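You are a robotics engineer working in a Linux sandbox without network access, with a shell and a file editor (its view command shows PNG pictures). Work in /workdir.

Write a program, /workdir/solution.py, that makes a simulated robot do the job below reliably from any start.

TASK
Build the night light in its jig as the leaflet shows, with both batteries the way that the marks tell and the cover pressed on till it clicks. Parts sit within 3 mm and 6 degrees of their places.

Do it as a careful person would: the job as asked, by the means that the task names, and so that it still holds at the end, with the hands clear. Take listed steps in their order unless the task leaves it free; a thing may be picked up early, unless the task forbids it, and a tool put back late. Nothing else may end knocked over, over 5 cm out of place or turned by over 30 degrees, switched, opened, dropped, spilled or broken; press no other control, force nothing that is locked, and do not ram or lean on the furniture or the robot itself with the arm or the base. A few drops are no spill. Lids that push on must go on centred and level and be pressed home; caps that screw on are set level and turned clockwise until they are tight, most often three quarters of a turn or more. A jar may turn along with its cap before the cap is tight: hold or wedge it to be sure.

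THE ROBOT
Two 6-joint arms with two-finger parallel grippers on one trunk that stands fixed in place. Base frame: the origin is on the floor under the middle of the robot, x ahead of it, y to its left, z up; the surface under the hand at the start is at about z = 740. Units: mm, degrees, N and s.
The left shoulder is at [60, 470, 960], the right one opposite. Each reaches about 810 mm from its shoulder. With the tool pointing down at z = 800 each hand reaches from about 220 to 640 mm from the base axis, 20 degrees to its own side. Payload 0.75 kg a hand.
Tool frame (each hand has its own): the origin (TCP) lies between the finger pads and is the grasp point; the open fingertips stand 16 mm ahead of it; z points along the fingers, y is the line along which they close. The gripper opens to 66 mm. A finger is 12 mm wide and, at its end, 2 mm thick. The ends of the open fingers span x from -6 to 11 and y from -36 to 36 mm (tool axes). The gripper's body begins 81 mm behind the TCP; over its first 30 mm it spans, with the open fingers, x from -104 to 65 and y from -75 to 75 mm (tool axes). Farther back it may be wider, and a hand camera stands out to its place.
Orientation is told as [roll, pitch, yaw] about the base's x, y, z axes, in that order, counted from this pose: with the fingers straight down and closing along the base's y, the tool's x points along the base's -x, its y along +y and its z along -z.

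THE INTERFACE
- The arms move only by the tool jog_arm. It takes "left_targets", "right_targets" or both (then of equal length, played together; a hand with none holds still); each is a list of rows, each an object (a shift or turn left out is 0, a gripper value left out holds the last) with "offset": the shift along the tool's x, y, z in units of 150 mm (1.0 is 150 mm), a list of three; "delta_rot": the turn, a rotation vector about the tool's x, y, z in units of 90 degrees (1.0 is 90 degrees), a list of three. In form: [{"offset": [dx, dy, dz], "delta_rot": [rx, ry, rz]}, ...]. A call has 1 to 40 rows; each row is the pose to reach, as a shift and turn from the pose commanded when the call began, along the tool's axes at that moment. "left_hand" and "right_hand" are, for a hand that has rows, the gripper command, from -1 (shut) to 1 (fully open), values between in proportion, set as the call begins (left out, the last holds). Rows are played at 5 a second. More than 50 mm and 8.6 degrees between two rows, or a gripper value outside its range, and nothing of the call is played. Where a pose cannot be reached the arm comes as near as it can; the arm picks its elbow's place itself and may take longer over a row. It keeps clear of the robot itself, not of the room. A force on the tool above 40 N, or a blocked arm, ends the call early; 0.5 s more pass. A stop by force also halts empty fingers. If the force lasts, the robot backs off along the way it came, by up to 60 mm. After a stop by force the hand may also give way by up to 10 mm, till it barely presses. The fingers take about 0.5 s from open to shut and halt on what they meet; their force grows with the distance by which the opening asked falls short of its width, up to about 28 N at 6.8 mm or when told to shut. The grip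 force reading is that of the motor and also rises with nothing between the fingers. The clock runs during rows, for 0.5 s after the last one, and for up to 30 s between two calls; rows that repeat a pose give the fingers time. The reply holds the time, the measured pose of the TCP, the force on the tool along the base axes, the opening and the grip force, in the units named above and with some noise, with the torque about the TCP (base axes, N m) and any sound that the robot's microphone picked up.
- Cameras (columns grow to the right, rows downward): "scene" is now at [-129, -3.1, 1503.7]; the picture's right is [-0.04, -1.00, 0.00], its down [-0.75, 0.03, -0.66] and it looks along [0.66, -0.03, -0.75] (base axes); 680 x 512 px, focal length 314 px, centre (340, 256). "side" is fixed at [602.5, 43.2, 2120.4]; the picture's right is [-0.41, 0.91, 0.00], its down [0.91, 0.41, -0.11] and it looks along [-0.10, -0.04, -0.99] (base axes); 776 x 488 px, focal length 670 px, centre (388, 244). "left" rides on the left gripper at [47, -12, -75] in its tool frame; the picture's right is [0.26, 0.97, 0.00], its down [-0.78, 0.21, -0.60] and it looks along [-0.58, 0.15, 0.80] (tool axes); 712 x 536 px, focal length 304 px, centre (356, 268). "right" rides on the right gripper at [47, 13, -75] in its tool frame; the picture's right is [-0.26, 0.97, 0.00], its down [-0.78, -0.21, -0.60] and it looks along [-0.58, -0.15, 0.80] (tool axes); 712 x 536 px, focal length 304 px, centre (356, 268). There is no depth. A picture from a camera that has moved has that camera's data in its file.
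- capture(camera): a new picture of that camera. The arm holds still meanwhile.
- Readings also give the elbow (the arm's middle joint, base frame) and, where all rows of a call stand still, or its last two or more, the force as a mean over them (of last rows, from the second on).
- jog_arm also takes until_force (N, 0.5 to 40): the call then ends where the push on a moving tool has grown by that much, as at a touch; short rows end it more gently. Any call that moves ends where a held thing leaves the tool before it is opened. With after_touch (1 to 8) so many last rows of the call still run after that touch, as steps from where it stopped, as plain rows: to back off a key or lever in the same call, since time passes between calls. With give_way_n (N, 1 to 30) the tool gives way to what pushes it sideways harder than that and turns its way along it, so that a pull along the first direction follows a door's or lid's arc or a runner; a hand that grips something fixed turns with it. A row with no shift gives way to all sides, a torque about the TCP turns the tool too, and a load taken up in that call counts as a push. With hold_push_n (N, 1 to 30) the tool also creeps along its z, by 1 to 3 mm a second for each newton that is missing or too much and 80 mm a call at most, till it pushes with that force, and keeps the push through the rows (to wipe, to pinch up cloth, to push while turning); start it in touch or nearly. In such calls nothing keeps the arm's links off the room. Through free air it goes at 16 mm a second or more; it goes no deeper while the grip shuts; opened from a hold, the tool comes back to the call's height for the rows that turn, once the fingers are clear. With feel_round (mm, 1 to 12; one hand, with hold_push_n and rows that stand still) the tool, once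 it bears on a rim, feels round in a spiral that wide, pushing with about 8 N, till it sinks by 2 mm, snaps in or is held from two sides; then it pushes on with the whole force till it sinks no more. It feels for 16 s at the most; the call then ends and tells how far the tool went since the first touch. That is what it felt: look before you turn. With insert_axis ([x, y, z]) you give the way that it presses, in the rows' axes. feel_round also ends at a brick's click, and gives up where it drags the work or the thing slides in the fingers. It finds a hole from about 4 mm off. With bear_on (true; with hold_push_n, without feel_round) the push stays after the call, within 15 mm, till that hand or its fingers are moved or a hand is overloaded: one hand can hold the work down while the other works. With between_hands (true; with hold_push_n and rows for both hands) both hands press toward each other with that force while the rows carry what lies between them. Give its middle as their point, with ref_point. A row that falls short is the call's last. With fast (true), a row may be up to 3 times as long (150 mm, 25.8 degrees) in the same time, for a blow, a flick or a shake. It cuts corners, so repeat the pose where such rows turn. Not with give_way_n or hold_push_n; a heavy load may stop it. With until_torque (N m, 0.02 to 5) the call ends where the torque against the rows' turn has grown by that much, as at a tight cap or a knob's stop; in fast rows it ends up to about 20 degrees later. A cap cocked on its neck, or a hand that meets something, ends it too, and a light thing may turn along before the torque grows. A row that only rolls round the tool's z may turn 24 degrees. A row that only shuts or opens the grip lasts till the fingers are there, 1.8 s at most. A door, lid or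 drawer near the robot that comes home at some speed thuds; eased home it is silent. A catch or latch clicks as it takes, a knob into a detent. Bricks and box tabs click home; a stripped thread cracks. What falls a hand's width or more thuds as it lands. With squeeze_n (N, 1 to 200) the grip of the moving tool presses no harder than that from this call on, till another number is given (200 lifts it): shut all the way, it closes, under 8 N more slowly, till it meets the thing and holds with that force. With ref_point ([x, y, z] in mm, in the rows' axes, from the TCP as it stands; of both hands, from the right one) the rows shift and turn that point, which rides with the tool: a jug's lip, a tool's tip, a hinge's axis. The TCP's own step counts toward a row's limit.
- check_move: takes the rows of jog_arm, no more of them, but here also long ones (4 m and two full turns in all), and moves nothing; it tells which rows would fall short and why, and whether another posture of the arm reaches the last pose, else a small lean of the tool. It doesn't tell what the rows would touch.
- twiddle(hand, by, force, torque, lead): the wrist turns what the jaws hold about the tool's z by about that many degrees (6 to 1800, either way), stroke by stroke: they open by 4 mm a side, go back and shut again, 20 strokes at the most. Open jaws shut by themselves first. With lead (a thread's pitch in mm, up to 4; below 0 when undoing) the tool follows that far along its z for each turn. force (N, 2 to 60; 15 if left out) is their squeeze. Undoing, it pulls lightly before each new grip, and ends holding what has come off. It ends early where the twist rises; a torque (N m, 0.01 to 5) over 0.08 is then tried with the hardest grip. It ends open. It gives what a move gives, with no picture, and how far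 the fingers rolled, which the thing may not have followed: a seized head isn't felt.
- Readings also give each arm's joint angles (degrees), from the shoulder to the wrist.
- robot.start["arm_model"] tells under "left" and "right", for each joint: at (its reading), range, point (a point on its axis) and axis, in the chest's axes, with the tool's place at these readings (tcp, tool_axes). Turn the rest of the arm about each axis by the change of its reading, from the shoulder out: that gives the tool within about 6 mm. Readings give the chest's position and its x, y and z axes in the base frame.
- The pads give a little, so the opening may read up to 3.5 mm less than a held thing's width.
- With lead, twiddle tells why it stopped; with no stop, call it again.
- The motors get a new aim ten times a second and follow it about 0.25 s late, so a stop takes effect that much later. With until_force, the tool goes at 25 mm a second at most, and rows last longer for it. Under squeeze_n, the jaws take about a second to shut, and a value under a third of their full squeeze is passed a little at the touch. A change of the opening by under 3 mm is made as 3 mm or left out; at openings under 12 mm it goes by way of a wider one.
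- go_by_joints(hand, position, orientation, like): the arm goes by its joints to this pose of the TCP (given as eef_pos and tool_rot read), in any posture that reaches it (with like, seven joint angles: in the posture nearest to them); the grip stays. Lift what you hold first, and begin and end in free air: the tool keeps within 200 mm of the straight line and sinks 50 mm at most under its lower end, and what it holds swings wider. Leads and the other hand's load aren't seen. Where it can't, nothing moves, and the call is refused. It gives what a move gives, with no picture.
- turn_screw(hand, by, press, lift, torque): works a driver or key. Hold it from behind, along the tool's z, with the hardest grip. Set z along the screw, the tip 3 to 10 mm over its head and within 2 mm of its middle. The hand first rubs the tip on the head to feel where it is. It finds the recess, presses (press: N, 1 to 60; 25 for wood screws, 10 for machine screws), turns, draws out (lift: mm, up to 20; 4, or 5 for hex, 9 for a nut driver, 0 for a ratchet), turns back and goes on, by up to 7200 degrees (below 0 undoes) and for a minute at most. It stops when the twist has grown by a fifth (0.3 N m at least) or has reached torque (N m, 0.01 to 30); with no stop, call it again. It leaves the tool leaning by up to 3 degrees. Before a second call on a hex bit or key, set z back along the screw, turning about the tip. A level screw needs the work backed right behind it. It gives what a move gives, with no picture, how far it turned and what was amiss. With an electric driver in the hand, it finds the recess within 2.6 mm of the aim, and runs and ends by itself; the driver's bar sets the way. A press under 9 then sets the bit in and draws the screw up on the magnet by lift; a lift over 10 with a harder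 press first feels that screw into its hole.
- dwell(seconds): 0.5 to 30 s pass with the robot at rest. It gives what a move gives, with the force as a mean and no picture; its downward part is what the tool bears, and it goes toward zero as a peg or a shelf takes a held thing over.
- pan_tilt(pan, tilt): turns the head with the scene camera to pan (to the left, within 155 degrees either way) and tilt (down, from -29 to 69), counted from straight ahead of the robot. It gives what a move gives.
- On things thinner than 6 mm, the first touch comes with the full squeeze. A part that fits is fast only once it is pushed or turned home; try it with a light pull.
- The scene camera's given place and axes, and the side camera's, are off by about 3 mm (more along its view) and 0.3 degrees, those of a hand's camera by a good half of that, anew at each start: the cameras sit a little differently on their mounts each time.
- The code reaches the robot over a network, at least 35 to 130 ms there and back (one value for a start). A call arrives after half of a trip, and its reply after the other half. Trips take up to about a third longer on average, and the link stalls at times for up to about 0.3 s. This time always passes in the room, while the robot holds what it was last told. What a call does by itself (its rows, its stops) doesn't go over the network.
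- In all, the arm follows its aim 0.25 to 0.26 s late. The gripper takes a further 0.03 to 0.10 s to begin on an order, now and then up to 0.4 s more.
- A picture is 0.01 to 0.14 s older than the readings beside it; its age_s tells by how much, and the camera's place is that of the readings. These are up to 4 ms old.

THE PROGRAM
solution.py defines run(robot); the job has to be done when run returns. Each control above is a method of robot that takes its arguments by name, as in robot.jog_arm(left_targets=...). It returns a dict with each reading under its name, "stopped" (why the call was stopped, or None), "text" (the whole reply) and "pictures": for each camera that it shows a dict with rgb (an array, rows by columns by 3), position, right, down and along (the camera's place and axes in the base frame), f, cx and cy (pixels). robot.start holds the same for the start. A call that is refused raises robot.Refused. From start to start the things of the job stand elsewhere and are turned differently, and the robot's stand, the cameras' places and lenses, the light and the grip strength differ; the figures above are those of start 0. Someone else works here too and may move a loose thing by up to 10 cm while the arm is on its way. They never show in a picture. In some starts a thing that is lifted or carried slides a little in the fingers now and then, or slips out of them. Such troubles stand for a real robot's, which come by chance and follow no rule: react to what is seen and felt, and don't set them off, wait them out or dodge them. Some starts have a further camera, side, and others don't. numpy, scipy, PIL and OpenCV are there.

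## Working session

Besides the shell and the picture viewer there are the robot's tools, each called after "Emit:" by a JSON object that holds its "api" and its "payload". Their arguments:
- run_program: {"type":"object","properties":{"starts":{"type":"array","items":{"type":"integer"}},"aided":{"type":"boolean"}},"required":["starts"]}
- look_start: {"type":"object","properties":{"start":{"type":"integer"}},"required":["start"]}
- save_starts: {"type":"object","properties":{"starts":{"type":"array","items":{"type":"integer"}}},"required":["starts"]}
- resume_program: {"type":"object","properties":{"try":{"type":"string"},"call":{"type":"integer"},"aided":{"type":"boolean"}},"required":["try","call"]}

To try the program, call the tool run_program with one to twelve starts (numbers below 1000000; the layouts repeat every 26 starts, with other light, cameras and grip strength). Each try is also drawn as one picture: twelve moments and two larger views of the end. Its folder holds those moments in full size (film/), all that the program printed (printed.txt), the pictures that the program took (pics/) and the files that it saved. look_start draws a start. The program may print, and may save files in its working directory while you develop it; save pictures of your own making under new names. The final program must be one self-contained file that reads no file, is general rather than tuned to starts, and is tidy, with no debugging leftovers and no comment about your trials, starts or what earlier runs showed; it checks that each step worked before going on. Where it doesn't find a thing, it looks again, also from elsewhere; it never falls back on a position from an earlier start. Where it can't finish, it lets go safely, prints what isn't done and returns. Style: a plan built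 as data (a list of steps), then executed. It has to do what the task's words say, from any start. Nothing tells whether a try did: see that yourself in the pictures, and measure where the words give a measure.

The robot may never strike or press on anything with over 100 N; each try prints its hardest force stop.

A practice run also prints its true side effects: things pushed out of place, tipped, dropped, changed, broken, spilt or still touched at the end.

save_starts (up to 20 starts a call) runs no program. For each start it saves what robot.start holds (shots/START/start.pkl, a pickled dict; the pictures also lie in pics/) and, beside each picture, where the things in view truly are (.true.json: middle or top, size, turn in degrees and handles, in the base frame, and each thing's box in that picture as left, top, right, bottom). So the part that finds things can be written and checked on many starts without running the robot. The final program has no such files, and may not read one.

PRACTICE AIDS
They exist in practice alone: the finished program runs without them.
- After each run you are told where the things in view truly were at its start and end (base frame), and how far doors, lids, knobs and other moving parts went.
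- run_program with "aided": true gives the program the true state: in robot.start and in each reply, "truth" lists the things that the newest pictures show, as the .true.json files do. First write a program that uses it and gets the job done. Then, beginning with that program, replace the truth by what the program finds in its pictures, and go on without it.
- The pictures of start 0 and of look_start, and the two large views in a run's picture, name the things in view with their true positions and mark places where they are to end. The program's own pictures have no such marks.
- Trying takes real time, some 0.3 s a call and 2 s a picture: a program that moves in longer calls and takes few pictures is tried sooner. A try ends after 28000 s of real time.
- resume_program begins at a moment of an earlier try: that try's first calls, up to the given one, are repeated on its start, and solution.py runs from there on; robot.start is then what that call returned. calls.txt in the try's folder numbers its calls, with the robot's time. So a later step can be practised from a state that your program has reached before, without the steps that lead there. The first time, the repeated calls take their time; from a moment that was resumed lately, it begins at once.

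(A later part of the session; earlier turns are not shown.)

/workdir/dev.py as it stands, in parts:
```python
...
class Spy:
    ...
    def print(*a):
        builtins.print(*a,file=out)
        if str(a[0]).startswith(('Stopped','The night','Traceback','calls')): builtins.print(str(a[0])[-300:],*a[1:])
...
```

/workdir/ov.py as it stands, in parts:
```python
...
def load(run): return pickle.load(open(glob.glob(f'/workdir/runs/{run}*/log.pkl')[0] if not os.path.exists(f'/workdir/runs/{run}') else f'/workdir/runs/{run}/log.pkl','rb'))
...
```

```bash
cd /workdir && sed -n 260,510p src/i_builder.py
```

```text
        if abs(self.belief.pose(side)[2, 1]) > 0.7:
            self.hands.slide(side, side, self.hands.wished(side, side) @ frame(-30 * Z))
        self.hands.rise(side, self.kinds[name].headroom)

    def bring(self):
        """Carries the part in the hand over its place; gives the stance in which it is to be put there."""
        name, side, target = self.carry.name, self.carry.side, self.target(self.carry.base, self.carry.place)
        put = self.planner.put(self.carry, target)
        if not put:
            raise Trouble(f"the {name} can't be put down as it is held")
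        above, backs = raised(target @ put[1], self.kinds[name].headroom), np.linspace(0, self.kinds[name].standoff, 5)
        postures = np.array([self.hands.posture_for(side, name, above @ frame(back * Y)) for back in backs])
        self.hands.travel(side, postures[np.argmin(self.planner.strain(side, postures, LEEWAY) - backs / 2)])
        self.belief.loosen(name, pad_doubt(self.belief.local[name], SLID) / 4)
        return put[1]

    def lay_down(self):
        name, side, goal = self.carry.name, self.carry.side, self.carry.place @ self.bring()
        self.eyes.look(side, name)
        goal[:2, 3] += np.clip(self.belief.pose(name)[:2, 3] - goal[:2, 3], -12, 12)
        self.hands.come(side, name, raised(goal, 2), 14)
        self.hands.sink(side, name, raised(goal, -8))
        self.release(None)

    def insert(self):
        """Sets the part in the hand lightly on its place, again and again till the guides have it, and lets it go."""
        name, side, base = self.carry.name, self.carry.side, self.carry.base
        kind, stance, clicks = self.kinds[name], self.bring(), self.arms.clicks

        def goal():
            return self.target(base, self.carry.place) @ stance

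        def look():
            if not self.look_both(base, name) and base != "rack":
                self.belief.loosen(name, pad_doubt(self.belief.local[name], SLID))
                raise Trouble(f"the {name} can't be seen in the hand")

        avoid = [shape for rise in (0, kind.headroom) for shape in
                 self.planner.arm_as_obstacle(side, self.hands.posture_for(side, name, raised(goal(), rise)))]
        self.hands.watch(OTHER[side], goal()[:3, 3] + kind.entry * Z, kind.sight * np.array([1, SIDES[side], 1]), 200, avoid)
        if self.misfit(name, goal())[1] > 30:
            stance = self.bring()
        self.line_up(side, name, goal, (kind.headroom - 9, kind.entry + 7), look)
        look()
        for x, y in FEELERS:
            aim = goal() @ frame((x, y, 0))
            self.hands.come(side, name, raised(aim, kind.entry - 3))
            self.hands.sink(side, name, aim)
            if self.arms.clicks > clicks:
                break
            self.hands.trim(side, name, aim, 0.4)
            self.belief.loosen(f"{side} hand", HAND_PLAY)
            self.belief.loosen(name, pad_doubt(self.belief.local[name], PINCHED) / 2)
            look()
            if self.is_caught(name, goal()):
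                break
        else:
            raise Trouble(f"the {name} does not go into its place")
        if kind.forces and (self.arms.clicks > clicks or self.arms.push_till_click(side, kind.forces[0])):
            self.clicked.add(name)
        self.release(base)

    def set_aside(self):
        """Gives the part in the hand another place to go to: a pane's slot in the rack, or a free part of the table."""
        carry = self.carry
        if carry.name in PANES:
            carry.base, carry.place = self.seats[carry.name] if carry.base == "rack" else ("rack", self.eyes.slots[carry.name])
        else:
            carry.base, carry.place = None, self.planner.nearest_rest(carry)

    def deliver(self):
        """Puts the part in the hand where it is bound. After a setback it is lifted clear, and after two set aside."""
        carry = self.carry
        try:
            self.insert() if carry.base else self.lay_down()
        except Trouble:
            self.steady()
            if self.carry:
                over, beside = self.misfit(carry.name, self.target(carry.base, carry.place))
                if beside < 30 and over < self.kinds[carry.name].headroom:
                    self.hands.rise(carry.side, self.kinds[carry.name].headroom - over)
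                carry.setbacks += 1
                if carry.setbacks % 2 == 0:
                    self.set_aside()
            raise

    def press(self, name):
        """Presses a part home with the fingertips."""
        self.touches[name] += 1
        if touch := self.planner.touch(name, self.last_side, self.kinds[name].touches):
            side, grip, gap = touch
            clicks = self.arms.clicks
            self.reach(side, name, grip, gap, (16, 8))
            if self.arms.clicks > clicks or self.arms.push_till_click(side, self.kinds[name].forces[1]):
                self.clicked.add(name)
            self.hands.rise(side, self.kinds[name].headroom)
            self.belief.loosen(name, 4 * LET_GO)

    def lean(self, name):
        """Which way a pane, which has some play in its slot, is out of plumb: 1 to the front, -1 to the back, or 0."""
        base, place = self.seats[name]
        self.belief.put(name, place, IN_SLOT, base)
        seen = self.eyes.look(OTHER[self.last_side], base, name) or self.inspect(name)
        roll = to_twist(inv(place) @ self.belief.local[name])[3]
        return np.sign(roll) if seen and abs(roll) > 1.5 else 0

    def stand_up(self, name, lean):
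        """Lets a pane come to rest with its top loosely between the fingers, each time a little farther against its lean."""
        base, place = self.seats[name]
        self.touches[name] += 1
        self.nudges[name] += 0.7 * lean
        self.belief.put(name, place @ frame(self.nudges[name] * Y), IN_SLOT, base)
        if touch := self.planner.touch(name, self.last_side, self.kinds[name].touches):
            side, grip, gap = touch
            self.reach(side, name, grip, gap, (24, 16, 8))
            self.hands.grip(side, 7)
            self.arms.call("dwell", seconds=2)
            self.hands.grip(side, gap)
            self.hands.rise(side, self.kinds[name].headroom)
        self.belief.put(name, place, IN_SLOT, base)

    def budge(self, name):
        """Draws a part that neither hand can take to a better place, in a pinch or under the fingertips."""
        kind, shift = self.kinds[name], self.planner.way_out(name)
        half, _, top = kind.hull[0].corners.max(0)
        on_top = [(x * half, 0, top - 4, yaw, 0, abs(x)) for x in np.linspace(-0.6, 0.6, 5) for yaw in range(0, 180, 45)]
        if shift is not None and (touch := self.planner.touch(name, self.last_side, kind.pinches or on_top, LEEWAY)):
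            side, grip, gap = touch
            self.reach(side, name, grip, gap, (24, 16, 8))
            self.hands.grip(side, 0)
            self.hands.slide(side, side, frame(shift) @ self.hands.wished(side, side))
            self.hands.grip(side, gap)
            self.hands.rise(side, kind.headroom)

    def choose_carry(self, name):
        """The next carry for a part, or for another one that lies in its way. A pane's lean in the rack yields to the fingers."""
        if self.belief.parent[name] == "rack":
            self.belief.put(name, self.eyes.slots[name], IN_SLOT, "rack")
        elif name not in PANES:
            self.belief.hang(name, None, NUDGED)
        if carry := self.planner.first_carry(name, self.target(*self.seats[name])):
            if carry.place is None:
                carry.base, carry.place = self.seats[name]
            return carry
        for other in LOOSE_PARTS:
            if other in self.belief.local and other not in (name, *self.eyes.fixed) and self.planner.in_the_way(name, other):
                if carry := self.locate(other) and self.planner.relay(other, self.target(*self.seats[other])):
                    return carry
        if name not in PANES:
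            self.budge(name)
        self.eyes.forget(name)
        raise Trouble(f"neither hand can take the {name} to its seat")

    def turn_up(self, name):
        """Looks whether a missing part has fallen over, and takes it up to tip it."""
        for missed, fallen in zip((name, *FALLEN.get(name, ())), FALLEN.get(name, ())):
            self.eyes.forget(missed)
            if self.locate(fallen):
                if not (carry := self.planner.clear_off(fallen)):
                    self.budge(fallen)
                    raise Trouble(f"neither hand can turn the {name} over")
                return self.pick(carry)
        raise Trouble(f"the {name} is nowhere to be seen")

    def seat(self, name):
        """Takes a part one stage nearer to its seat. It is there once it has clicked or is seen there."""
        kind, (base, place) = self.kinds[name], self.seats[name]
        if self.carry:
            self.deliver()
            return False
        if name not in self.clicked | self.eyes.fixed:
            for fallen in FALLEN.get(name, ()):
                self.eyes.forget(fallen)
            if not self.locate(name):
                self.turn_up(name)
                return False
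            if kind.forces and self.on_seat(name) and self.touches[name] < 2:
                self.press(name)
                return False
            if not self.on_seat(name) or self.misfit(name, self.target(base, place))[0] > (1.5 if kind.forces else 3):
                if name in BATTERIES:
                    self.tell_ends(name)
                self.pick(self.choose_carry(name))
                return False
            if name in PANES and self.touches[name] < 12 and (lean := self.lean(name)):
                self.stand_up(name, lean)
                return False
        self.belief.put(name, place, IN_SLOT if name in PANES else IN_SEAT, base)
        self.eyes.fixed.add(name)
        return True

    def make_room(self, name, behind):
        """If a pane has come to lean, takes the one behind it back to the rack, so that both are fitted anew."""
        slot = self.eyes.slots[behind]
        if self.carry:
            self.deliver()
            return False
        if self.belief.parent[behind] == "rack" or not self.lean(name):
            return True
        self.eyes.fixed -= {name, behind}
        if carry := self.planner.carry(behind, self.belief.pose(behind), self.target("rack", slot)):
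            self.pick(replace(carry, base="rack", place=slot))
        return not carry

    # -------------------------------- ending

    def put_away(self):
        if self.carry:
            if self.carry.base not in (None, "rack"):
                self.set_aside()
            self.deliver()
        return not self.carry

    def let_down(self):
        """Lowers what is still in the hand till something bears it, and lets it go."""
        if self.carry:
            pose = self.belief.pose(self.carry.name)
            self.hands.sink(self.carry.side, self.carry.name, raised(pose, TABLE_TOP - pose[2, 3]))
            self.release(None)
        return True

    def withdraw(self):
        for side in (OTHER[self.last_side], self.last_side):
            self.hands.park(side)
        return True


PLAN = [("move the arms out of the head camera's view", Builder.make_way),
        ("find the things on the table", Builder.take_stock),
        ("study the jig with the left hand", Builder.study_jig, "left"),
        ("study the jig with the right hand", Builder.study_jig, "right"),
        *[(f"fit the {name}", Builder.seat, name) for name in SEATS],
        ("check that the mountain pane still stands upright", Builder.make_room, *PANES[1:]),
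        *[(f"make sure of the {name}", Builder.seat, name) for name in PANES[1:]],
        ("take the hands clear", Builder.withdraw)]
RETREAT = [Builder.put_away, Builder.let_down, Builder.withdraw]


def run(robot):
    builder = Builder(robot)
    for index, (_, action, *details) in enumerate(PLAN):
        if reason := builder.carry_out(action, *details):
            for last_action in RETREAT:
                builder.carry_out(last_action)
            print(f"Stopped because {reason}. Not done: " + "; ".join(step[0] for step in PLAN[index:]))
            return
    print("The night light is built.")
```

```bash
cd /workdir && cat src/c_vision.py; cat ov.py offline.py t_glare.py
```

```text
# ---------------------------------------------------------------- seeing

def tone(rgb):
    """Brightness and two hue values of white-balanced colours."""
    total = np.maximum(rgb.sum(-1), 0) + 0.25
    red, green, blue = np.moveaxis(rgb, -1, 0)
    return np.stack([np.log(total), (red - green) / total, (green - blue) / total], -1)


TONES = tone(np.array([colour for colour, _, _ in PAINTS.values()]))
PALE = np.isin(list(PAINTS), ("table", "white", "metal", "unknown"))
LIGHTER_OR_DARKER = np.isin(list(PAINTS), ("sheen", "unknown"))
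SPREADS = np.array([(light, hue, hue) for _, light, hue in PAINTS.values()])


def mismatch(tones, paint):
    return np.sum(((tones - TONES[paint]) / SPREADS[paint]) ** 2, -1)


def table_white(rgb):
    """The colour of the brighter part of the table, which fills much of every picture."""
    pixels = rgb[::4, ::4].reshape(-1, 3).astype(float)
    pixels = pixels[pixels.sum(1) > np.percentile(pixels.sum(1), 55)]
    grey = np.ptp(pixels, axis=1) / pixels.max(1)
    return np.percentile(pixels[grey <= np.percentile(grey, 60)], 60, axis=0)


class View:
    """A picture with its lens; all geometry here is in the camera's frame."""

    def __init__(self, picture, white=None):
        self.pose = frame(picture["position"], Rotation.from_matrix(
            np.c_[picture["right"], picture["down"], picture["along"]]).as_matrix())
        self.f, self.centre = picture["f"], np.array([picture["cx"], picture["cy"]]) - 0.5
        self.white = table_white(picture["rgb"]) if white is None else white
        self.rgb = cv2.GaussianBlur((picture["rgb"] / self.white).astype(np.float32), (0, 0), 0.6)
        self.size = np.array(self.rgb.shape[1::-1])

    def project(self, points):
        return self.centre + self.f * points[..., :2] / np.maximum(points[..., 2:], 1e-3)

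    def rays(self, pixels):
        flat = (pixels - self.centre) / self.f
        return unit(np.concatenate([flat, np.ones_like(flat[..., :1])], -1))

    def inside(self, pixels, margin=3):
        return np.all((pixels > margin) & (pixels < self.size - 1 - margin), -1)

    def colours(self, pixels):
        grid = pixels.astype(np.float32).reshape(-1, pixels.shape[-2], 2)
        found = cv2.remap(self.rgb, grid, None, cv2.INTER_LINEAR, borderMode=cv2.BORDER_REPLICATE)
        return found.reshape(pixels.shape[:-1] + (3,))

    def trace(self, solids, pose, others, spacing=4.0):
        """Points on the visible edges of a shape, with their normals and the paints on both sides."""
        eye = inv(pose)[:3, 3]
        ends = np.vstack([solid.edges[solid.outline(eye)] for solid in solids if solid.traced])
        seen = apply(pose, ends)
        length = np.linalg.norm(ends[:, 1] - ends[:, 0], axis=1) * self.f / np.maximum(seen[..., 2].mean(1), 60)
        counts = np.clip(np.round(length / spacing), 1, 120).astype(int)
        edge = np.repeat(np.arange(len(ends)), counts)
        share = (np.arange(len(edge)) - (np.cumsum(counts) - counts)[edge] + 0.5) / counts[edge]
        along = ends[edge, 1] - ends[edge, 0]
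        points = ends[edge, 0] + share[:, None] * along
        seen = apply(pose, points)
        pixels = self.project(seen)
        tangent = self.project(apply(pose, points + 1e-3 * along)) - pixels
        weight = np.minimum(np.linalg.norm(tangent, axis=1) * 1e3 / counts[edge] / spacing, 1)
        keep = (seen[:, 2] > 15) & self.inside(pixels, 4) & (weight > 0.15)
        points, seen, pixels, weight = points[keep], seen[keep], pixels[keep], weight[keep]
        normals = unit(tangent[keep] @ [[0, 1], [-1, 0]])
        probes = pixels + np.array([0, -0.4, 0.4, -1.8, 1.8])[:, None, None] * normals
        depth, paint = cast([(solids, pose)] + others, np.zeros(3), self.rays(probes).reshape(-1, 3))
        depth, paint = depth.reshape(5, -1), paint.reshape(5, -1)
        keep = (depth[0] > np.linalg.norm(seen, axis=1) - 0.5) & (paint[1] != paint[2])
        keep &= (paint[1] == paint[3]) & (paint[2] == paint[4])
        if solids[0].paint != PAINT["finger"]:
            keep &= np.all(paint != PAINT["finger"], 0)
        return points[keep], pixels[keep], normals[keep], paint[1:3, keep], weight[keep]

    def search(self, pixels, normals, paints, reach):
        """Along each normal, the offset of the best edge between the two paints, and its merit."""
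        pace = 0.5 if reach < 12 else 1.0
        side, slope = int(2 / pace), int(1 / pace)
        steps = np.arange(-round(reach / pace) - side, round(reach / pace) + side + 1) * pace
        line = pixels[:, None] + steps[:, None] * normals[:, None]
        tangent = (normals @ [[0, 1], [-1, 0]])[:, None]
        profile = sum(self.colours(line + k * tangent) for k in (-1, 0, 1)) / 3
        change = np.linalg.norm(np.roll(profile, -slope, 1) - np.roll(profile, slope, 1), axis=2)
        tones = tone(profile)
        before, after = tones[:, :-2 * side], tones[:, 2 * side:]
        first, second = paints[0][:, None], paints[1][:, None]
        misfit = [np.minimum(mismatch(here, paint), np.where(paint == PAINT["table"], 4, 99))
                  + 2 * (paint == PAINT["unknown"]) for here, paint in ((before, first), (after, second))]
        wanted = unit((TONES[second] - TONES[first]) * [1, 6, 6])
        agree = np.sum(unit((after - before) * [1, 6, 6]) * wanted, -1)
        agree = np.where(LIGHTER_OR_DARKER[first] | LIGHTER_OR_DARKER[second], 1, np.clip(agree + 0.3, 0, 1))
        lower, middle, upper = (change[:, side + k:len(steps) - side + k] for k in (-1, 0, 1))
        merit = (middle >= lower) * (middle > upper) * middle ** 2 / (middle ** 2 + 0.1 ** 2)
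        merit *= agree * np.exp(-(misfit[0] + misfit[1]) / 10) * self.inside(line[:, side:-side], 1)
        best = np.arange(len(pixels)), np.argmax(merit * np.exp(-(steps[side:-side] / reach) ** 2), 1)
        bend = np.minimum(lower[best] - 2 * middle[best] + upper[best], -1e-6)
        shift = np.clip(0.5 * (lower[best] - upper[best]) / bend, -0.5, 0.5)
        return steps[side:-side][best[1]] + pace * shift, merit[best]


class Fit:
    """The pose of a shape in a picture, drawn from a guess toward the edges that are seen.

    share tells how much of its clear outline was found and count at how many points; expected is that
    outline's length in points. knowledge and pull are the normal equations of the edges alone.
    """

    def __init__(self, view, solids, guess, doubt, others, start, leeway):
        """doubt is the guess's covariance, as a twist in the shape's frame; the search from start takes leeway of it."""
        self.pose, self.share, self.count, self.expected, self.surprise = start, 0.0, 0.0, 0.0, 0.0
        trust = np.linalg.inv(doubt)
        for reach in self.reaches(view, solids, leeway ** 2 * doubt):
            points, pixels, normals, paints, weight = view.trace(solids, self.pose, others, 4 + reach / 6)
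            if len(points) < 6:
                self.share = self.count = 0.0
                return
            offsets, merit = view.search(pixels, normals, paints, reach)
            targets = pixels + offsets[:, None] * normals
            for width in np.array([0.6, 0.4, 0.25, 0.2]) * reach:
                seen = apply(self.pose, points)
                error = np.sum((targets - view.project(seen)) * normals, 1)
                slopes = self.slopes(view, points, normals)
                worth = weight * merit / (1 + (error / max(width, 0.7)) ** 2) ** 2 / (0.8 + reach / 8) ** 2
                self.knowledge, pull = slopes.T * worth @ slopes, slopes.T @ (worth * error)
                step = np.linalg.solve(self.knowledge + trust, pull - trust @ to_twist(inv(guess) @ self.pose))
                self.pose, self.pull = self.pose @ from_twist(step), pull - self.knowledge @ step
            clear = weight * ~(PALE[paints[0]] & PALE[paints[1]])
            self.count, self.expected = np.sum(clear * (np.abs(error) < 1.2) * (merit > 0.15)), clear.sum()
            self.share = self.count / max(self.expected, 1)
        moved = to_twist(inv(guess) @ self.pose)
        self.surprise = np.sqrt(moved @ trust @ moved)

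    @property
    def merit(self):
        return self.count - (self.expected - self.count) - self.surprise ** 2

    def slopes(self, view, points, normals):
        """How far each point moves along its normal in the picture, for a twist of the shape."""
        seen = apply(self.pose, points)
        depth = np.maximum(seen[:, 2:], 30)
        shift = np.c_[normals, -np.sum(normals * seen[:, :2], 1) / depth[:, 0]] * view.f / depth @ self.pose[:3, :3]
        return np.c_[shift, np.radians(np.cross(points, shift))]

    def reaches(self, view, solids, doubt):
        """Search widths in pixels, from what the doubt allows down to a narrow one."""
        corners = np.vstack([solid.corners for solid in solids if solid.traced])
        corners = corners[view.inside(view.project(apply(self.pose, corners)), -80)]
        if not len(corners):
            return []
        slopes = np.vstack([self.slopes(view, corners, np.tile(way, (len(corners), 1))) for way in np.eye(2)])
        widest = np.clip(2.5 * np.sqrt(np.percentile(np.sum(slopes @ doubt * slopes, 1), 80)), 6, 60)
        return np.geomspace(widest, 3, int(np.log(widest / 3) / 0.45) + 2)


def hunt(view, camera, kind, hidden):
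    """The places of a kind of thing on the table, the likeliest first.

    hidden marks the pixels that show something else and so tell nothing.
    """
    x0, x1, y0, y1 = WORK_AREA
    xs, ys = np.arange(x0, x1, kind.pitch), np.arange(y0, y1, kind.pitch)
    centres, back = grid(xs, ys, TABLE_TOP + kind.level), inv(camera)
    blur = kind.blur * view.f * max(-camera[2, 2], 0.6) / (camera[2, 3] - TABLE_TOP)
    tones = tone(cv2.GaussianBlur(view.rgb, (0, 0), blur) if blur else view.rgb)
    misfits = {paint: np.pad(np.where(hidden, 0.5, np.clip(mismatch(tones, PAINT[paint]) / 8 - 0.25, 0, 1)), 1,
                             constant_values=0.5) for paint, _, _ in kind.signs}

    def misfit(paint, present, points):
        pixels = np.clip(np.round(view.project(apply(back, points))) + 1, 0, view.size + 1).astype(int)
        found = misfits[paint][pixels[..., 1], pixels[..., 0]]
        return found if present else 1 - found

    paint, present, points = kind.signs[0]
    near = (misfit(paint, present, centres + points[:, 2].mean() * Z) < 0.4).reshape(len(xs), -1).astype(np.uint8)
    span = 2 * int(np.linalg.norm(points[:, :2], axis=1).min() / kind.pitch) + 5
    centres = centres[cv2.dilate(near, np.ones((span, span), np.uint8)).ravel() > 0]
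    weights = [1.0] + [1 / (len(kind.signs) - 1)] * (len(kind.signs) - 1)
    costs = np.array([sum(weight / 2 * misfit(paint, present, centres[:, None] + apply(swing(2, yaw), points)).mean(1)
                          for weight, (paint, present, points) in zip(weights, kind.signs)) for yaw in kind.yaws])
    places = []
    while len(places) < 3 and costs.size and costs.min() < 0.42:
        yaw, best = np.unravel_index(np.argmin(costs), costs.shape)
        nearby = np.linalg.norm(centres - centres[best], axis=1) < 20
        turned = (np.array(kind.yaws) - kind.yaws[yaw] + 90) % 180 - 90
        same_way = np.abs((np.array(kind.yaws) - kind.yaws[yaw] + 180) % 360 - 180) < (181 if kind.two_ended else 30)
        weight = np.maximum(costs[yaw, best] + 0.03 - costs[:, nearby], 0) * (same_way & (np.abs(turned) < 30))[:, None]
        weight /= weight.sum()
        places.append(placed(*weight.sum(0) @ centres[nearby], kind.yaws[yaw] + weight.sum(1) @ turned))
        costs[:, nearby] = 1
    return places
"""python ov.py run look... : overlays"""
import pickle,sys,glob,os
from core import *
from mont import mont
np.set_printoptions(precision=2,suppress=True,linewidth=200)
class Fake: pass
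def load(run): return pickle.load(open(glob.glob(f'/workdir/runs/{run}*/log.pkl')[0] if not os.path.exists(f'/workdir/runs/{run}') else f'/workdir/runs/{run}/log.pkl','rb'))
KINDS=make_kinds()
def restore(l,key='before'):
    st=l.get(key) or l['before']
    import copy;st=copy.deepcopy(st)
    arms=Arms.__new__(Arms);arms.arms={}
    for s,d in st['arms'].items(): a=Arm.__new__(Arm);a.__dict__=d;arms.arms[s]=a
    b=Belief.__new__(Belief);b.__dict__=st['belief']
    e=Eyes(arms,b,KINDS);e.whites=st['whites'];e.mounts=st['mounts'];e.__dict__.update(st.get('eyes',{}))
    pic=dict(l['pic']);pic['rgb']=cv2.imdecode(pic['rgb'],1)
    return e,View(pic,st['whites'].get(l['side'])),pic
def draw(e,view,pic,side,names=None,scale=2,crop=None,size=None,lines=True):
    cam=view.pose if side=='scene' else e.belief.pose(side+' camera')
    im=cv2.resize(np.ascontiguousarray(pic['rgb'][:,:,::-1]),None,fx=scale,fy=scale,interpolation=cv2.INTER_CUBIC)
    for n in (names or e.known()+([side+' hand'] if side!='scene' else []))*lines:
        solids=e.kinds[n].solids if n in e.kinds else finger_solids(round(2*e.arms[side].gap)/2)
        if n=='leaflet': solids=[Solid(solids[0].corners[:4],solids[0].corners[4:],'led')]
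        pts,pix,nor,paints,w=view.trace(solids,inv(cam)@e.belief.pose(n),e.scene(cam,side,(n,)),3)
        for p in pix: cv2.circle(im,tuple(np.round(((p+.5)*scale-.5)*8).astype(int)),7,(255,0,255) if n in FIXTURES else (0,0,255),-1,cv2.LINE_AA,3)
    if crop is not None:
        c=view.project(apply(inv(cam),crop))*scale;c=np.clip(c,np.array(size)/2,np.array(im.shape[1::-1])-np.array(size)/2)
        im=cv2.getRectSubPix(im,size,(float(round(c[0])),float(round(c[1]))))
    return im if side=='scene' else np.ascontiguousarray(im[::-1,::-1])
if __name__=='__main__':
    opts=dict(a.split('=') for a in sys.argv[1:] if '=' in a);ims=[]
    for a in [a for a in sys.argv[1:] if '=' not in a]:
        if not a.isdigit(): L=load(a)['looks'];run=a;continue
        l=L[int(a)];e,view,pic=restore(l,opts.get('key','after'))
        at=opts.get('at');at=l['tracked'][-1] if at=='last' else at and next(n for n in e.known() if at in n)
        im=draw(e,view,pic,l['side'],None,float(opts.get('scale',1)),at and apply(e.belief.pose(at),[0,0,float(opts.get('z',0))]),tuple(map(int,opts.get('size','600x450').split('x'))),opts.get('lines','1')=='1')
        cv2.putText(im,run.split('start')[-1]+':'+a+l['side'][0],(5,20),0,0.6,(255,0,0),2);ims.append(im)
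    mont(ims,'v/m.png',int(opts.get('cols',2)))
import pickle,json,time,os
from core import *
np.set_printoptions(precision=1,suppress=True,linewidth=200)
class Fake:
    def __init__(s,start): s.start=start
def truth(i):
    T={}
    for c in('side','scene'):
        for t in json.load(open(f'/workdir/shots/{i}/pics/000_{c}.true.json'))['things']:
            n=t['name']
            if n=='battery':
                if any(T[k]['centre']==t['centre'] for k in T if k in BATTERIES): continue
                n=BATTERIES[BATTERIES[0] in T]
            T[{'wooden cover':'cover'}.get(n,n)]=t
    return T
def setup(i):
    s=pickle.load(open(f'/workdir/shots/{i}/start.pkl','rb'))
    arms=Arms(Fake(s));b=Belief(arms);k=make_kinds();e=Eyes(arms,b,k);p=Planner(e)
    for side in SIDES: arms[side].joints=PARKED.copy();b.put(side+' camera',frame((47,-12.5*SIDES[side],-75)),MOUNT_ERROR,side+' hand')
    e.update();T=truth(i)
    m=T['mountain pane']['centre'] if 'mountain pane' in T else np.array(T['sun pane']['centre'])-[65,0,0]
    jx,jy=m[0]-10,m[1]+250
    b.put('jig',placed(jx,jy,740,-90),FIXED);b.put('tray',placed(jx+10,jy+260,740,-90),FIXED);b.put('rack',placed(jx+10,jy-250,740,-90),FIXED)
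    for n,sl in zip(PANES,RACK_SLOTS): b.put(n,sl,IN_SLOT,'rack')
    b.put('light bar',placed(jx+10,jy+260,755.5,-90),FIXED)
    for n in BATTERIES+('cover',):
        if n not in T: continue
        t=T[n];P=placed(*t['centre'],t['yaw'])
        if n in BATTERIES: t['tilt']=17*(749<t['centre'][2]<754.5)
        if t['tilt']:
            tr=b.pose('tray');a=[k['tray'].hull[0].clearance(apply(inv(tr),apply(P,[sg*25,0,0]))*[1,1,0]-[0,0,0]) for sg in(-1,1)]
            d=[np.linalg.norm(apply(inv(tr),apply(P,[sg*25,0,0]))[:2]) for sg in(-1,1)]
            P=P@swing(1,t['tilt']*(1 if d[0]<d[1] else -1))
        b.put(n,P@frame((0,0,-21.2*(n=='cover'))),FIXED)
    return s,arms,b,k,e,p,(jx,jy)
def tell(c):
    if c is None: return 'NONE'
    g=c.grip;tip=apply(g,[3,0,16])
    return '%s w%.0f/%.0f cost %.1f along %.0f z %.0f lean %.0f cam %s roll %.0f %s'%(c.side,c.width,c.opening,c.cost,tip[0],tip[2],np.degrees(np.arctan2(g[0,2]+g[1,2],-g[2,2])),'up' if g[2,0]>=0 else 'down',np.degrees(np.arcsin(c.stance[2,1]))+np.degrees(np.arcsin(abs(g[2,1]))),'' if c.place is None else 'REST %s %.0f'%(c.place[:2,3],heading(c.place)))
import sys,importlib,types
base=open('core.py').read()
def variant(paint,free):
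    s=base
    if paint:
        s=s.replace('    "paper": (','    "sheen": (%s),\n    "paper": ('%paint).replace('7.02, "zinc")','7.02, "sheen")')
        if free: s=s.replace('(first == PAINT["unknown"]) | (second == PAINT["unknown"]), 1,','np.isin(first,(PAINT["unknown"],PAINT["sheen"])) | np.isin(second,(PAINT["unknown"],PAINT["sheen"])), 1,')
    return s
import pickle
N='upturned light bar'
logs={r:pickle.load(open(f'runs/{r}/log.pkl','rb'))['looks'] for r in('032_start95','033_start95','057_start2017')}
for paint,free in ((None,0),('(0.75,0.73,0.71),0.35,0.03',0),('(0.75,0.73,0.71),0.35,0.03',1),('(0.8,0.78,0.76),0.25,0.025',1)):
    m=types.ModuleType('core');sys.modules['core']=m;exec(variant(paint,free),m.__dict__)
    sys.modules.pop('ov',None);import ov,numpy as np
    print('==',paint,free)
    for r,L in logs.items():
        out=[]
        for i,l in enumerate(L):
            if l['side']=='scene' or N not in l['tracked'] or N not in l['before']['belief']['local']: continue
            e,view,pic=ov.restore(l);side=l['side']
            for f in m.FIXTURES: e.track(view,side,f)
            fits=[];fit=e.fit;e.fit=lambda *a:(fits.append(fit(*a)),fits[-1])[1]
            ok=e.track(view,side,N)
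            t=[x for x in l['truth'] or [] if 'bar' in x['name']];d=m.apply(e.belief.pose(N),[0,0,3.5])-t[0]['centre'] if t else np.zeros(3)
            out.append('%d%s%.2f(%.0f,%.0f,%.0f)'%(i,str(ok)[0],max(f.share for f in fits),*d))
        print(r[:3],' '.join(out))
```

```bash
cd /workdir && cat build.py; cat > t_tilt.py <<'EOF'
import ov,sys,numpy as np
from core import *
np.set_printoptions(precision=2,suppress=True,linewidth=200)
L=ov.load('061_start2026')['looks']
for i,l in enumerate(L):
    t=[x for x in l['truth'] or [] if 'bar' in x['name']]
    print(i,l['side'],l['tracked'],[(x['centre'],x['yaw'],x.get('tilt')) for x in t])
EOF
python t_tilt.py; sed -n 1,60p src/a_geom.py
```

```text
import sys,glob
s=''.join(open(f).read() for f in sorted(glob.glob('/workdir/src/*.py')))
open('/workdir/core.py','w').write(s)
if len(sys.argv)>1:
    if sys.argv[1]!='final': s+='\n\nDEV=dict(%s)\n'%','.join(sys.argv[2:])+open('/workdir/dev.py').read()
    open('/workdir/solution.py','w').write(s)
0 scene ['jig', 'tray', 'rack', 'leaflet', 'cover', 'light bar', 'first battery', 'second battery'] [([584.0, 277.0, 756.0], -88.0, 15)]
1 left ['left hand'] [([584.0, 277.0, 756.0], -88.0, 15)]
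2 left ['left hand'] [([584.0, 277.0, 756.0], -88.0, 15)]
3 left ['jig'] [([584.0, 277.0, 756.0], -88.0, 15)]
4 left ['jig', 'rack'] [([584.0, 277.0, 756.0], -88.0, 15)]
5 right ['right hand'] [([584.0, 277.0, 756.0], -88.0, 15)]
6 right ['right hand'] [([584.0, 277.0, 756.0], -88.0, 15)]
7 right ['jig'] [([584.0, 277.0, 756.0], -88.0, 15)]
8 right ['jig', 'tray'] [([584.0, 277.0, 756.0], -88.0, 15)]
9 left ['jig', 'tray', 'light bar', 'cover'] [([584.0, 277.0, 756.0], -88.0, 15)]
10 scene ['light bar'] [([584.0, 277.0, 756.0], -88.0, 15)]
11 left ['jig', 'tray', 'light bar', 'cover'] [([584.0, 277.0, 756.0], -88.0, 15)]
12 left ['jig', 'tray', 'light bar', 'cover'] [([584.0, 277.0, 756.0], -88.0, 15)]
13 left ['jig', 'tray', 'light bar', 'cover'] [([584.0, 277.0, 756.0], -88.0, 15)]
14 left ['jig', 'tray', 'light bar', 'cover'] [([584.0, 277.0, 756.0], -88.0, 15)]
15 left ['jig', 'tray'] [([584.0, 277.0, 756.0], -88.0, 15)]
16 left ['tray'] [([584.0, 277.0, 756.0], -88.0, 15)]
17 left ['tray'] [([584.0, 277.0, 756.0], -88.0, 15)]
18 left ['jig', 'tray'] [([584.0, 277.0, 756.0], -88.0, 15)]
19 right ['jig', 'rack'] [([584.0, 277.0, 756.0], -88.0, 15)]
20 right ['rack'] [([584.0, 277.0, 756.0], -88.0, 15)]
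21 right ['rack'] [([584.0, 277.0, 756.0], -88.0, 15)]
22 right ['jig', 'rack'] [([584.0, 277.0, 756.0], -88.0, 15)]
23 scene ['upturned light bar'] [([584.0, 277.0, 756.0], -88.0, 15)]
24 left ['jig', 'tray', 'upturned light bar', 'cover'] [([584.0, 277.0, 756.0], -88.0, 15)]
25 left ['tray', 'upturned light bar'] [([584.0, 277.0, 756.0], -88.0, 15)]
26 left ['tray', 'upturned light bar'] [([584.0, 277.0, 756.0], -88.0, 15)]
27 left ['tray', 'upturned light bar'] [([584.0, 277.0, 756.0], -88.0, 15)]
"""Builds the night light: two batteries, the light bar, the cover and three panes, in the leaflet's order.

The head camera finds the things roughly. The hand cameras then match shape models to the edges that they
see, and one Kalman filter holds the poses of all things together with the errors of both arms. While one
hand sets a part, the other hand's camera watches from the far side.
"""
from collections import Counter
from dataclasses import dataclass, replace
from functools import lru_cache, partial
from itertools import permutations, product
from operator import attrgetter, itemgetter
from types import SimpleNamespace

import cv2
import numpy as np
from scipy.spatial.transform import Rotation

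# ---------------------------------------------------------------- geometry (mm, degrees)

X, Y, Z = np.eye(3)


def turn(vector):
    return Rotation.from_rotvec(vector, degrees=True).as_matrix()


def frame(position=(0, 0, 0), axes=np.eye(3)):
    pose = np.eye(4)
    pose[:3, :3], pose[:3, 3] = axes, position
    return pose


def inv(pose):
    return frame(-pose[:3, :3].T @ pose[:3, 3], pose[:3, :3].T)


def apply(pose, points):
    return np.asarray(points, float) @ pose[:3, :3].T + pose[:3, 3]


def to_twist(pose):
    return np.r_[pose[:3, 3], Rotation.from_matrix(pose[:3, :3]).as_rotvec(degrees=True)]


def from_twist(twist):
    return frame(twist[:3], turn(twist[3:]))


def swing(axis, degrees):
    """Turns about the x, y or z axis (0, 1, 2) for any array of angles."""
    angle = np.radians(degrees)
    pose = np.tile(np.eye(4), np.shape(angle) + (1, 1))
    i, j = (axis + 1) % 3, (axis + 2) % 3
    pose[..., i, i] = pose[..., j, j] = np.cos(angle)
    pose[..., j, i], pose[..., i, j] = np.sin(angle), -np.sin(angle)
    return pose


def placed(x, y, z, yaw=0.0):
    return frame((x, y, z)) @ swing(2, yaw)
```

```bash
cd /workdir && python ov.py 061_start2026 9 11 13 14 24 25 cols=2 key=before lines=0; grep -n "PAINTS" -A24 src/a_geom.py | head -50
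```

```text
94:PAINTS = {
95-    "table": ((0.85, 0.85, 0.85), 0.45, 0.045),
96-    "wood": ((0.82, 0.63, 0.37), 0.45, 0.045),
97-    "black": ((0.19, 0.19, 0.20), 0.55, 0.05),
98-    "red": ((0.95, 0.33, 0.26), 0.5, 0.12),
99-    "white": ((0.95, 0.95, 0.95), 0.4, 0.05),
100-    "metal": ((0.62, 0.60, 0.60), 0.6, 0.05),
101-    "brown": ((0.48, 0.32, 0.25), 0.5, 0.045),
102-    "hollow": ((0.2, 0.13, 0.1), 0.6, 0.06),
103-    "slot": ((0.10, 0.08, 0.06), 0.6, 0.08),
104-    "cell": ((0.17, 0.46, 0.28), 0.55, 0.07),
105-    "led": ((0.98, 0.80, 0.25), 0.35, 0.09),
106-    "green": ((0.30, 0.56, 0.26), 0.5, 0.06),
107-    "blue": ((0.22, 0.38, 0.75), 0.5, 0.08),
108-    "yellow": ((0.95, 0.77, 0.18), 0.45, 0.06),
109-    "walnut": ((0.42, 0.29, 0.22), 0.3, 0.025),
110-    "moss": ((0.26, 0.50, 0.33), 0.5, 0.055),
111-    "glow": ((1.05, 1.02, 0.94), 0.1, 0.013),
112-    "steel": ((0.67, 0.61, 0.56), 0.16, 0.02),
113-    "zinc": ((0.69, 0.67, 0.645), 0.12, 0.022),
114-    "sheen": ((0.75, 0.73, 0.71), 0.35, 0.03),
115-    "paper": ((0.95, 0.95, 0.95), 0.14, 0.03),
116-    "finger": ((0.19, 0.19, 0.19), 0.7, 0.05),
117-    "unknown": ((0.5, 0.5, 0.5), 1e3, 1e3),
118-}
119:PAINT = {name: index for index, name in enumerate(PAINTS)}
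120-
121-
122-class Solid:
123-    """A convex body between two rings of corners."""
124-
125-    def __init__(self, low, high, paint, traced=True):
126-        n = len(low)
127-        self.corners = np.vstack([low, high]).astype(float)
128-        self.paint, self.traced = PAINT[paint], traced
129-        low, high = self.corners[:n], self.corners[n:]
130-        i, j = np.arange(n), (np.arange(n) + 1) % n
131-        caps = [np.cross(ring, ring[j]).sum(0) for ring in (low, high)]
132-        normals = unit(np.vstack([np.cross(high[j] - low, high - low[j]), caps]))
133-        anchors = np.vstack([(low + low[j] + high + high[j]) / 4, low[0], high[0]])
134-        self.centre = self.corners.mean(0)
135-        self.radius = np.linalg.norm(self.corners - self.centre, axis=1).max()
136-        self.normals = normals * np.sign(np.sum(normals * (anchors - self.centre), 1))[:, None]
137-        self.offsets = (self.normals @ self.corners.T).max(1)
138-        self.edges = self.corners[np.vstack([np.c_[i, j], np.c_[i, j] + n, np.c_[i, i + n]])]
139-        self.faces = np.vstack([np.c_[i, i * 0 + n], np.c_[i, i * 0 + n + 1], np.c_[(i - 1) % n, i]])
140-
141-    def cast(self, origin, rays):
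142-        """How far along each unit ray the solid begins."""
143-        slope = rays @ self.normals.T
```

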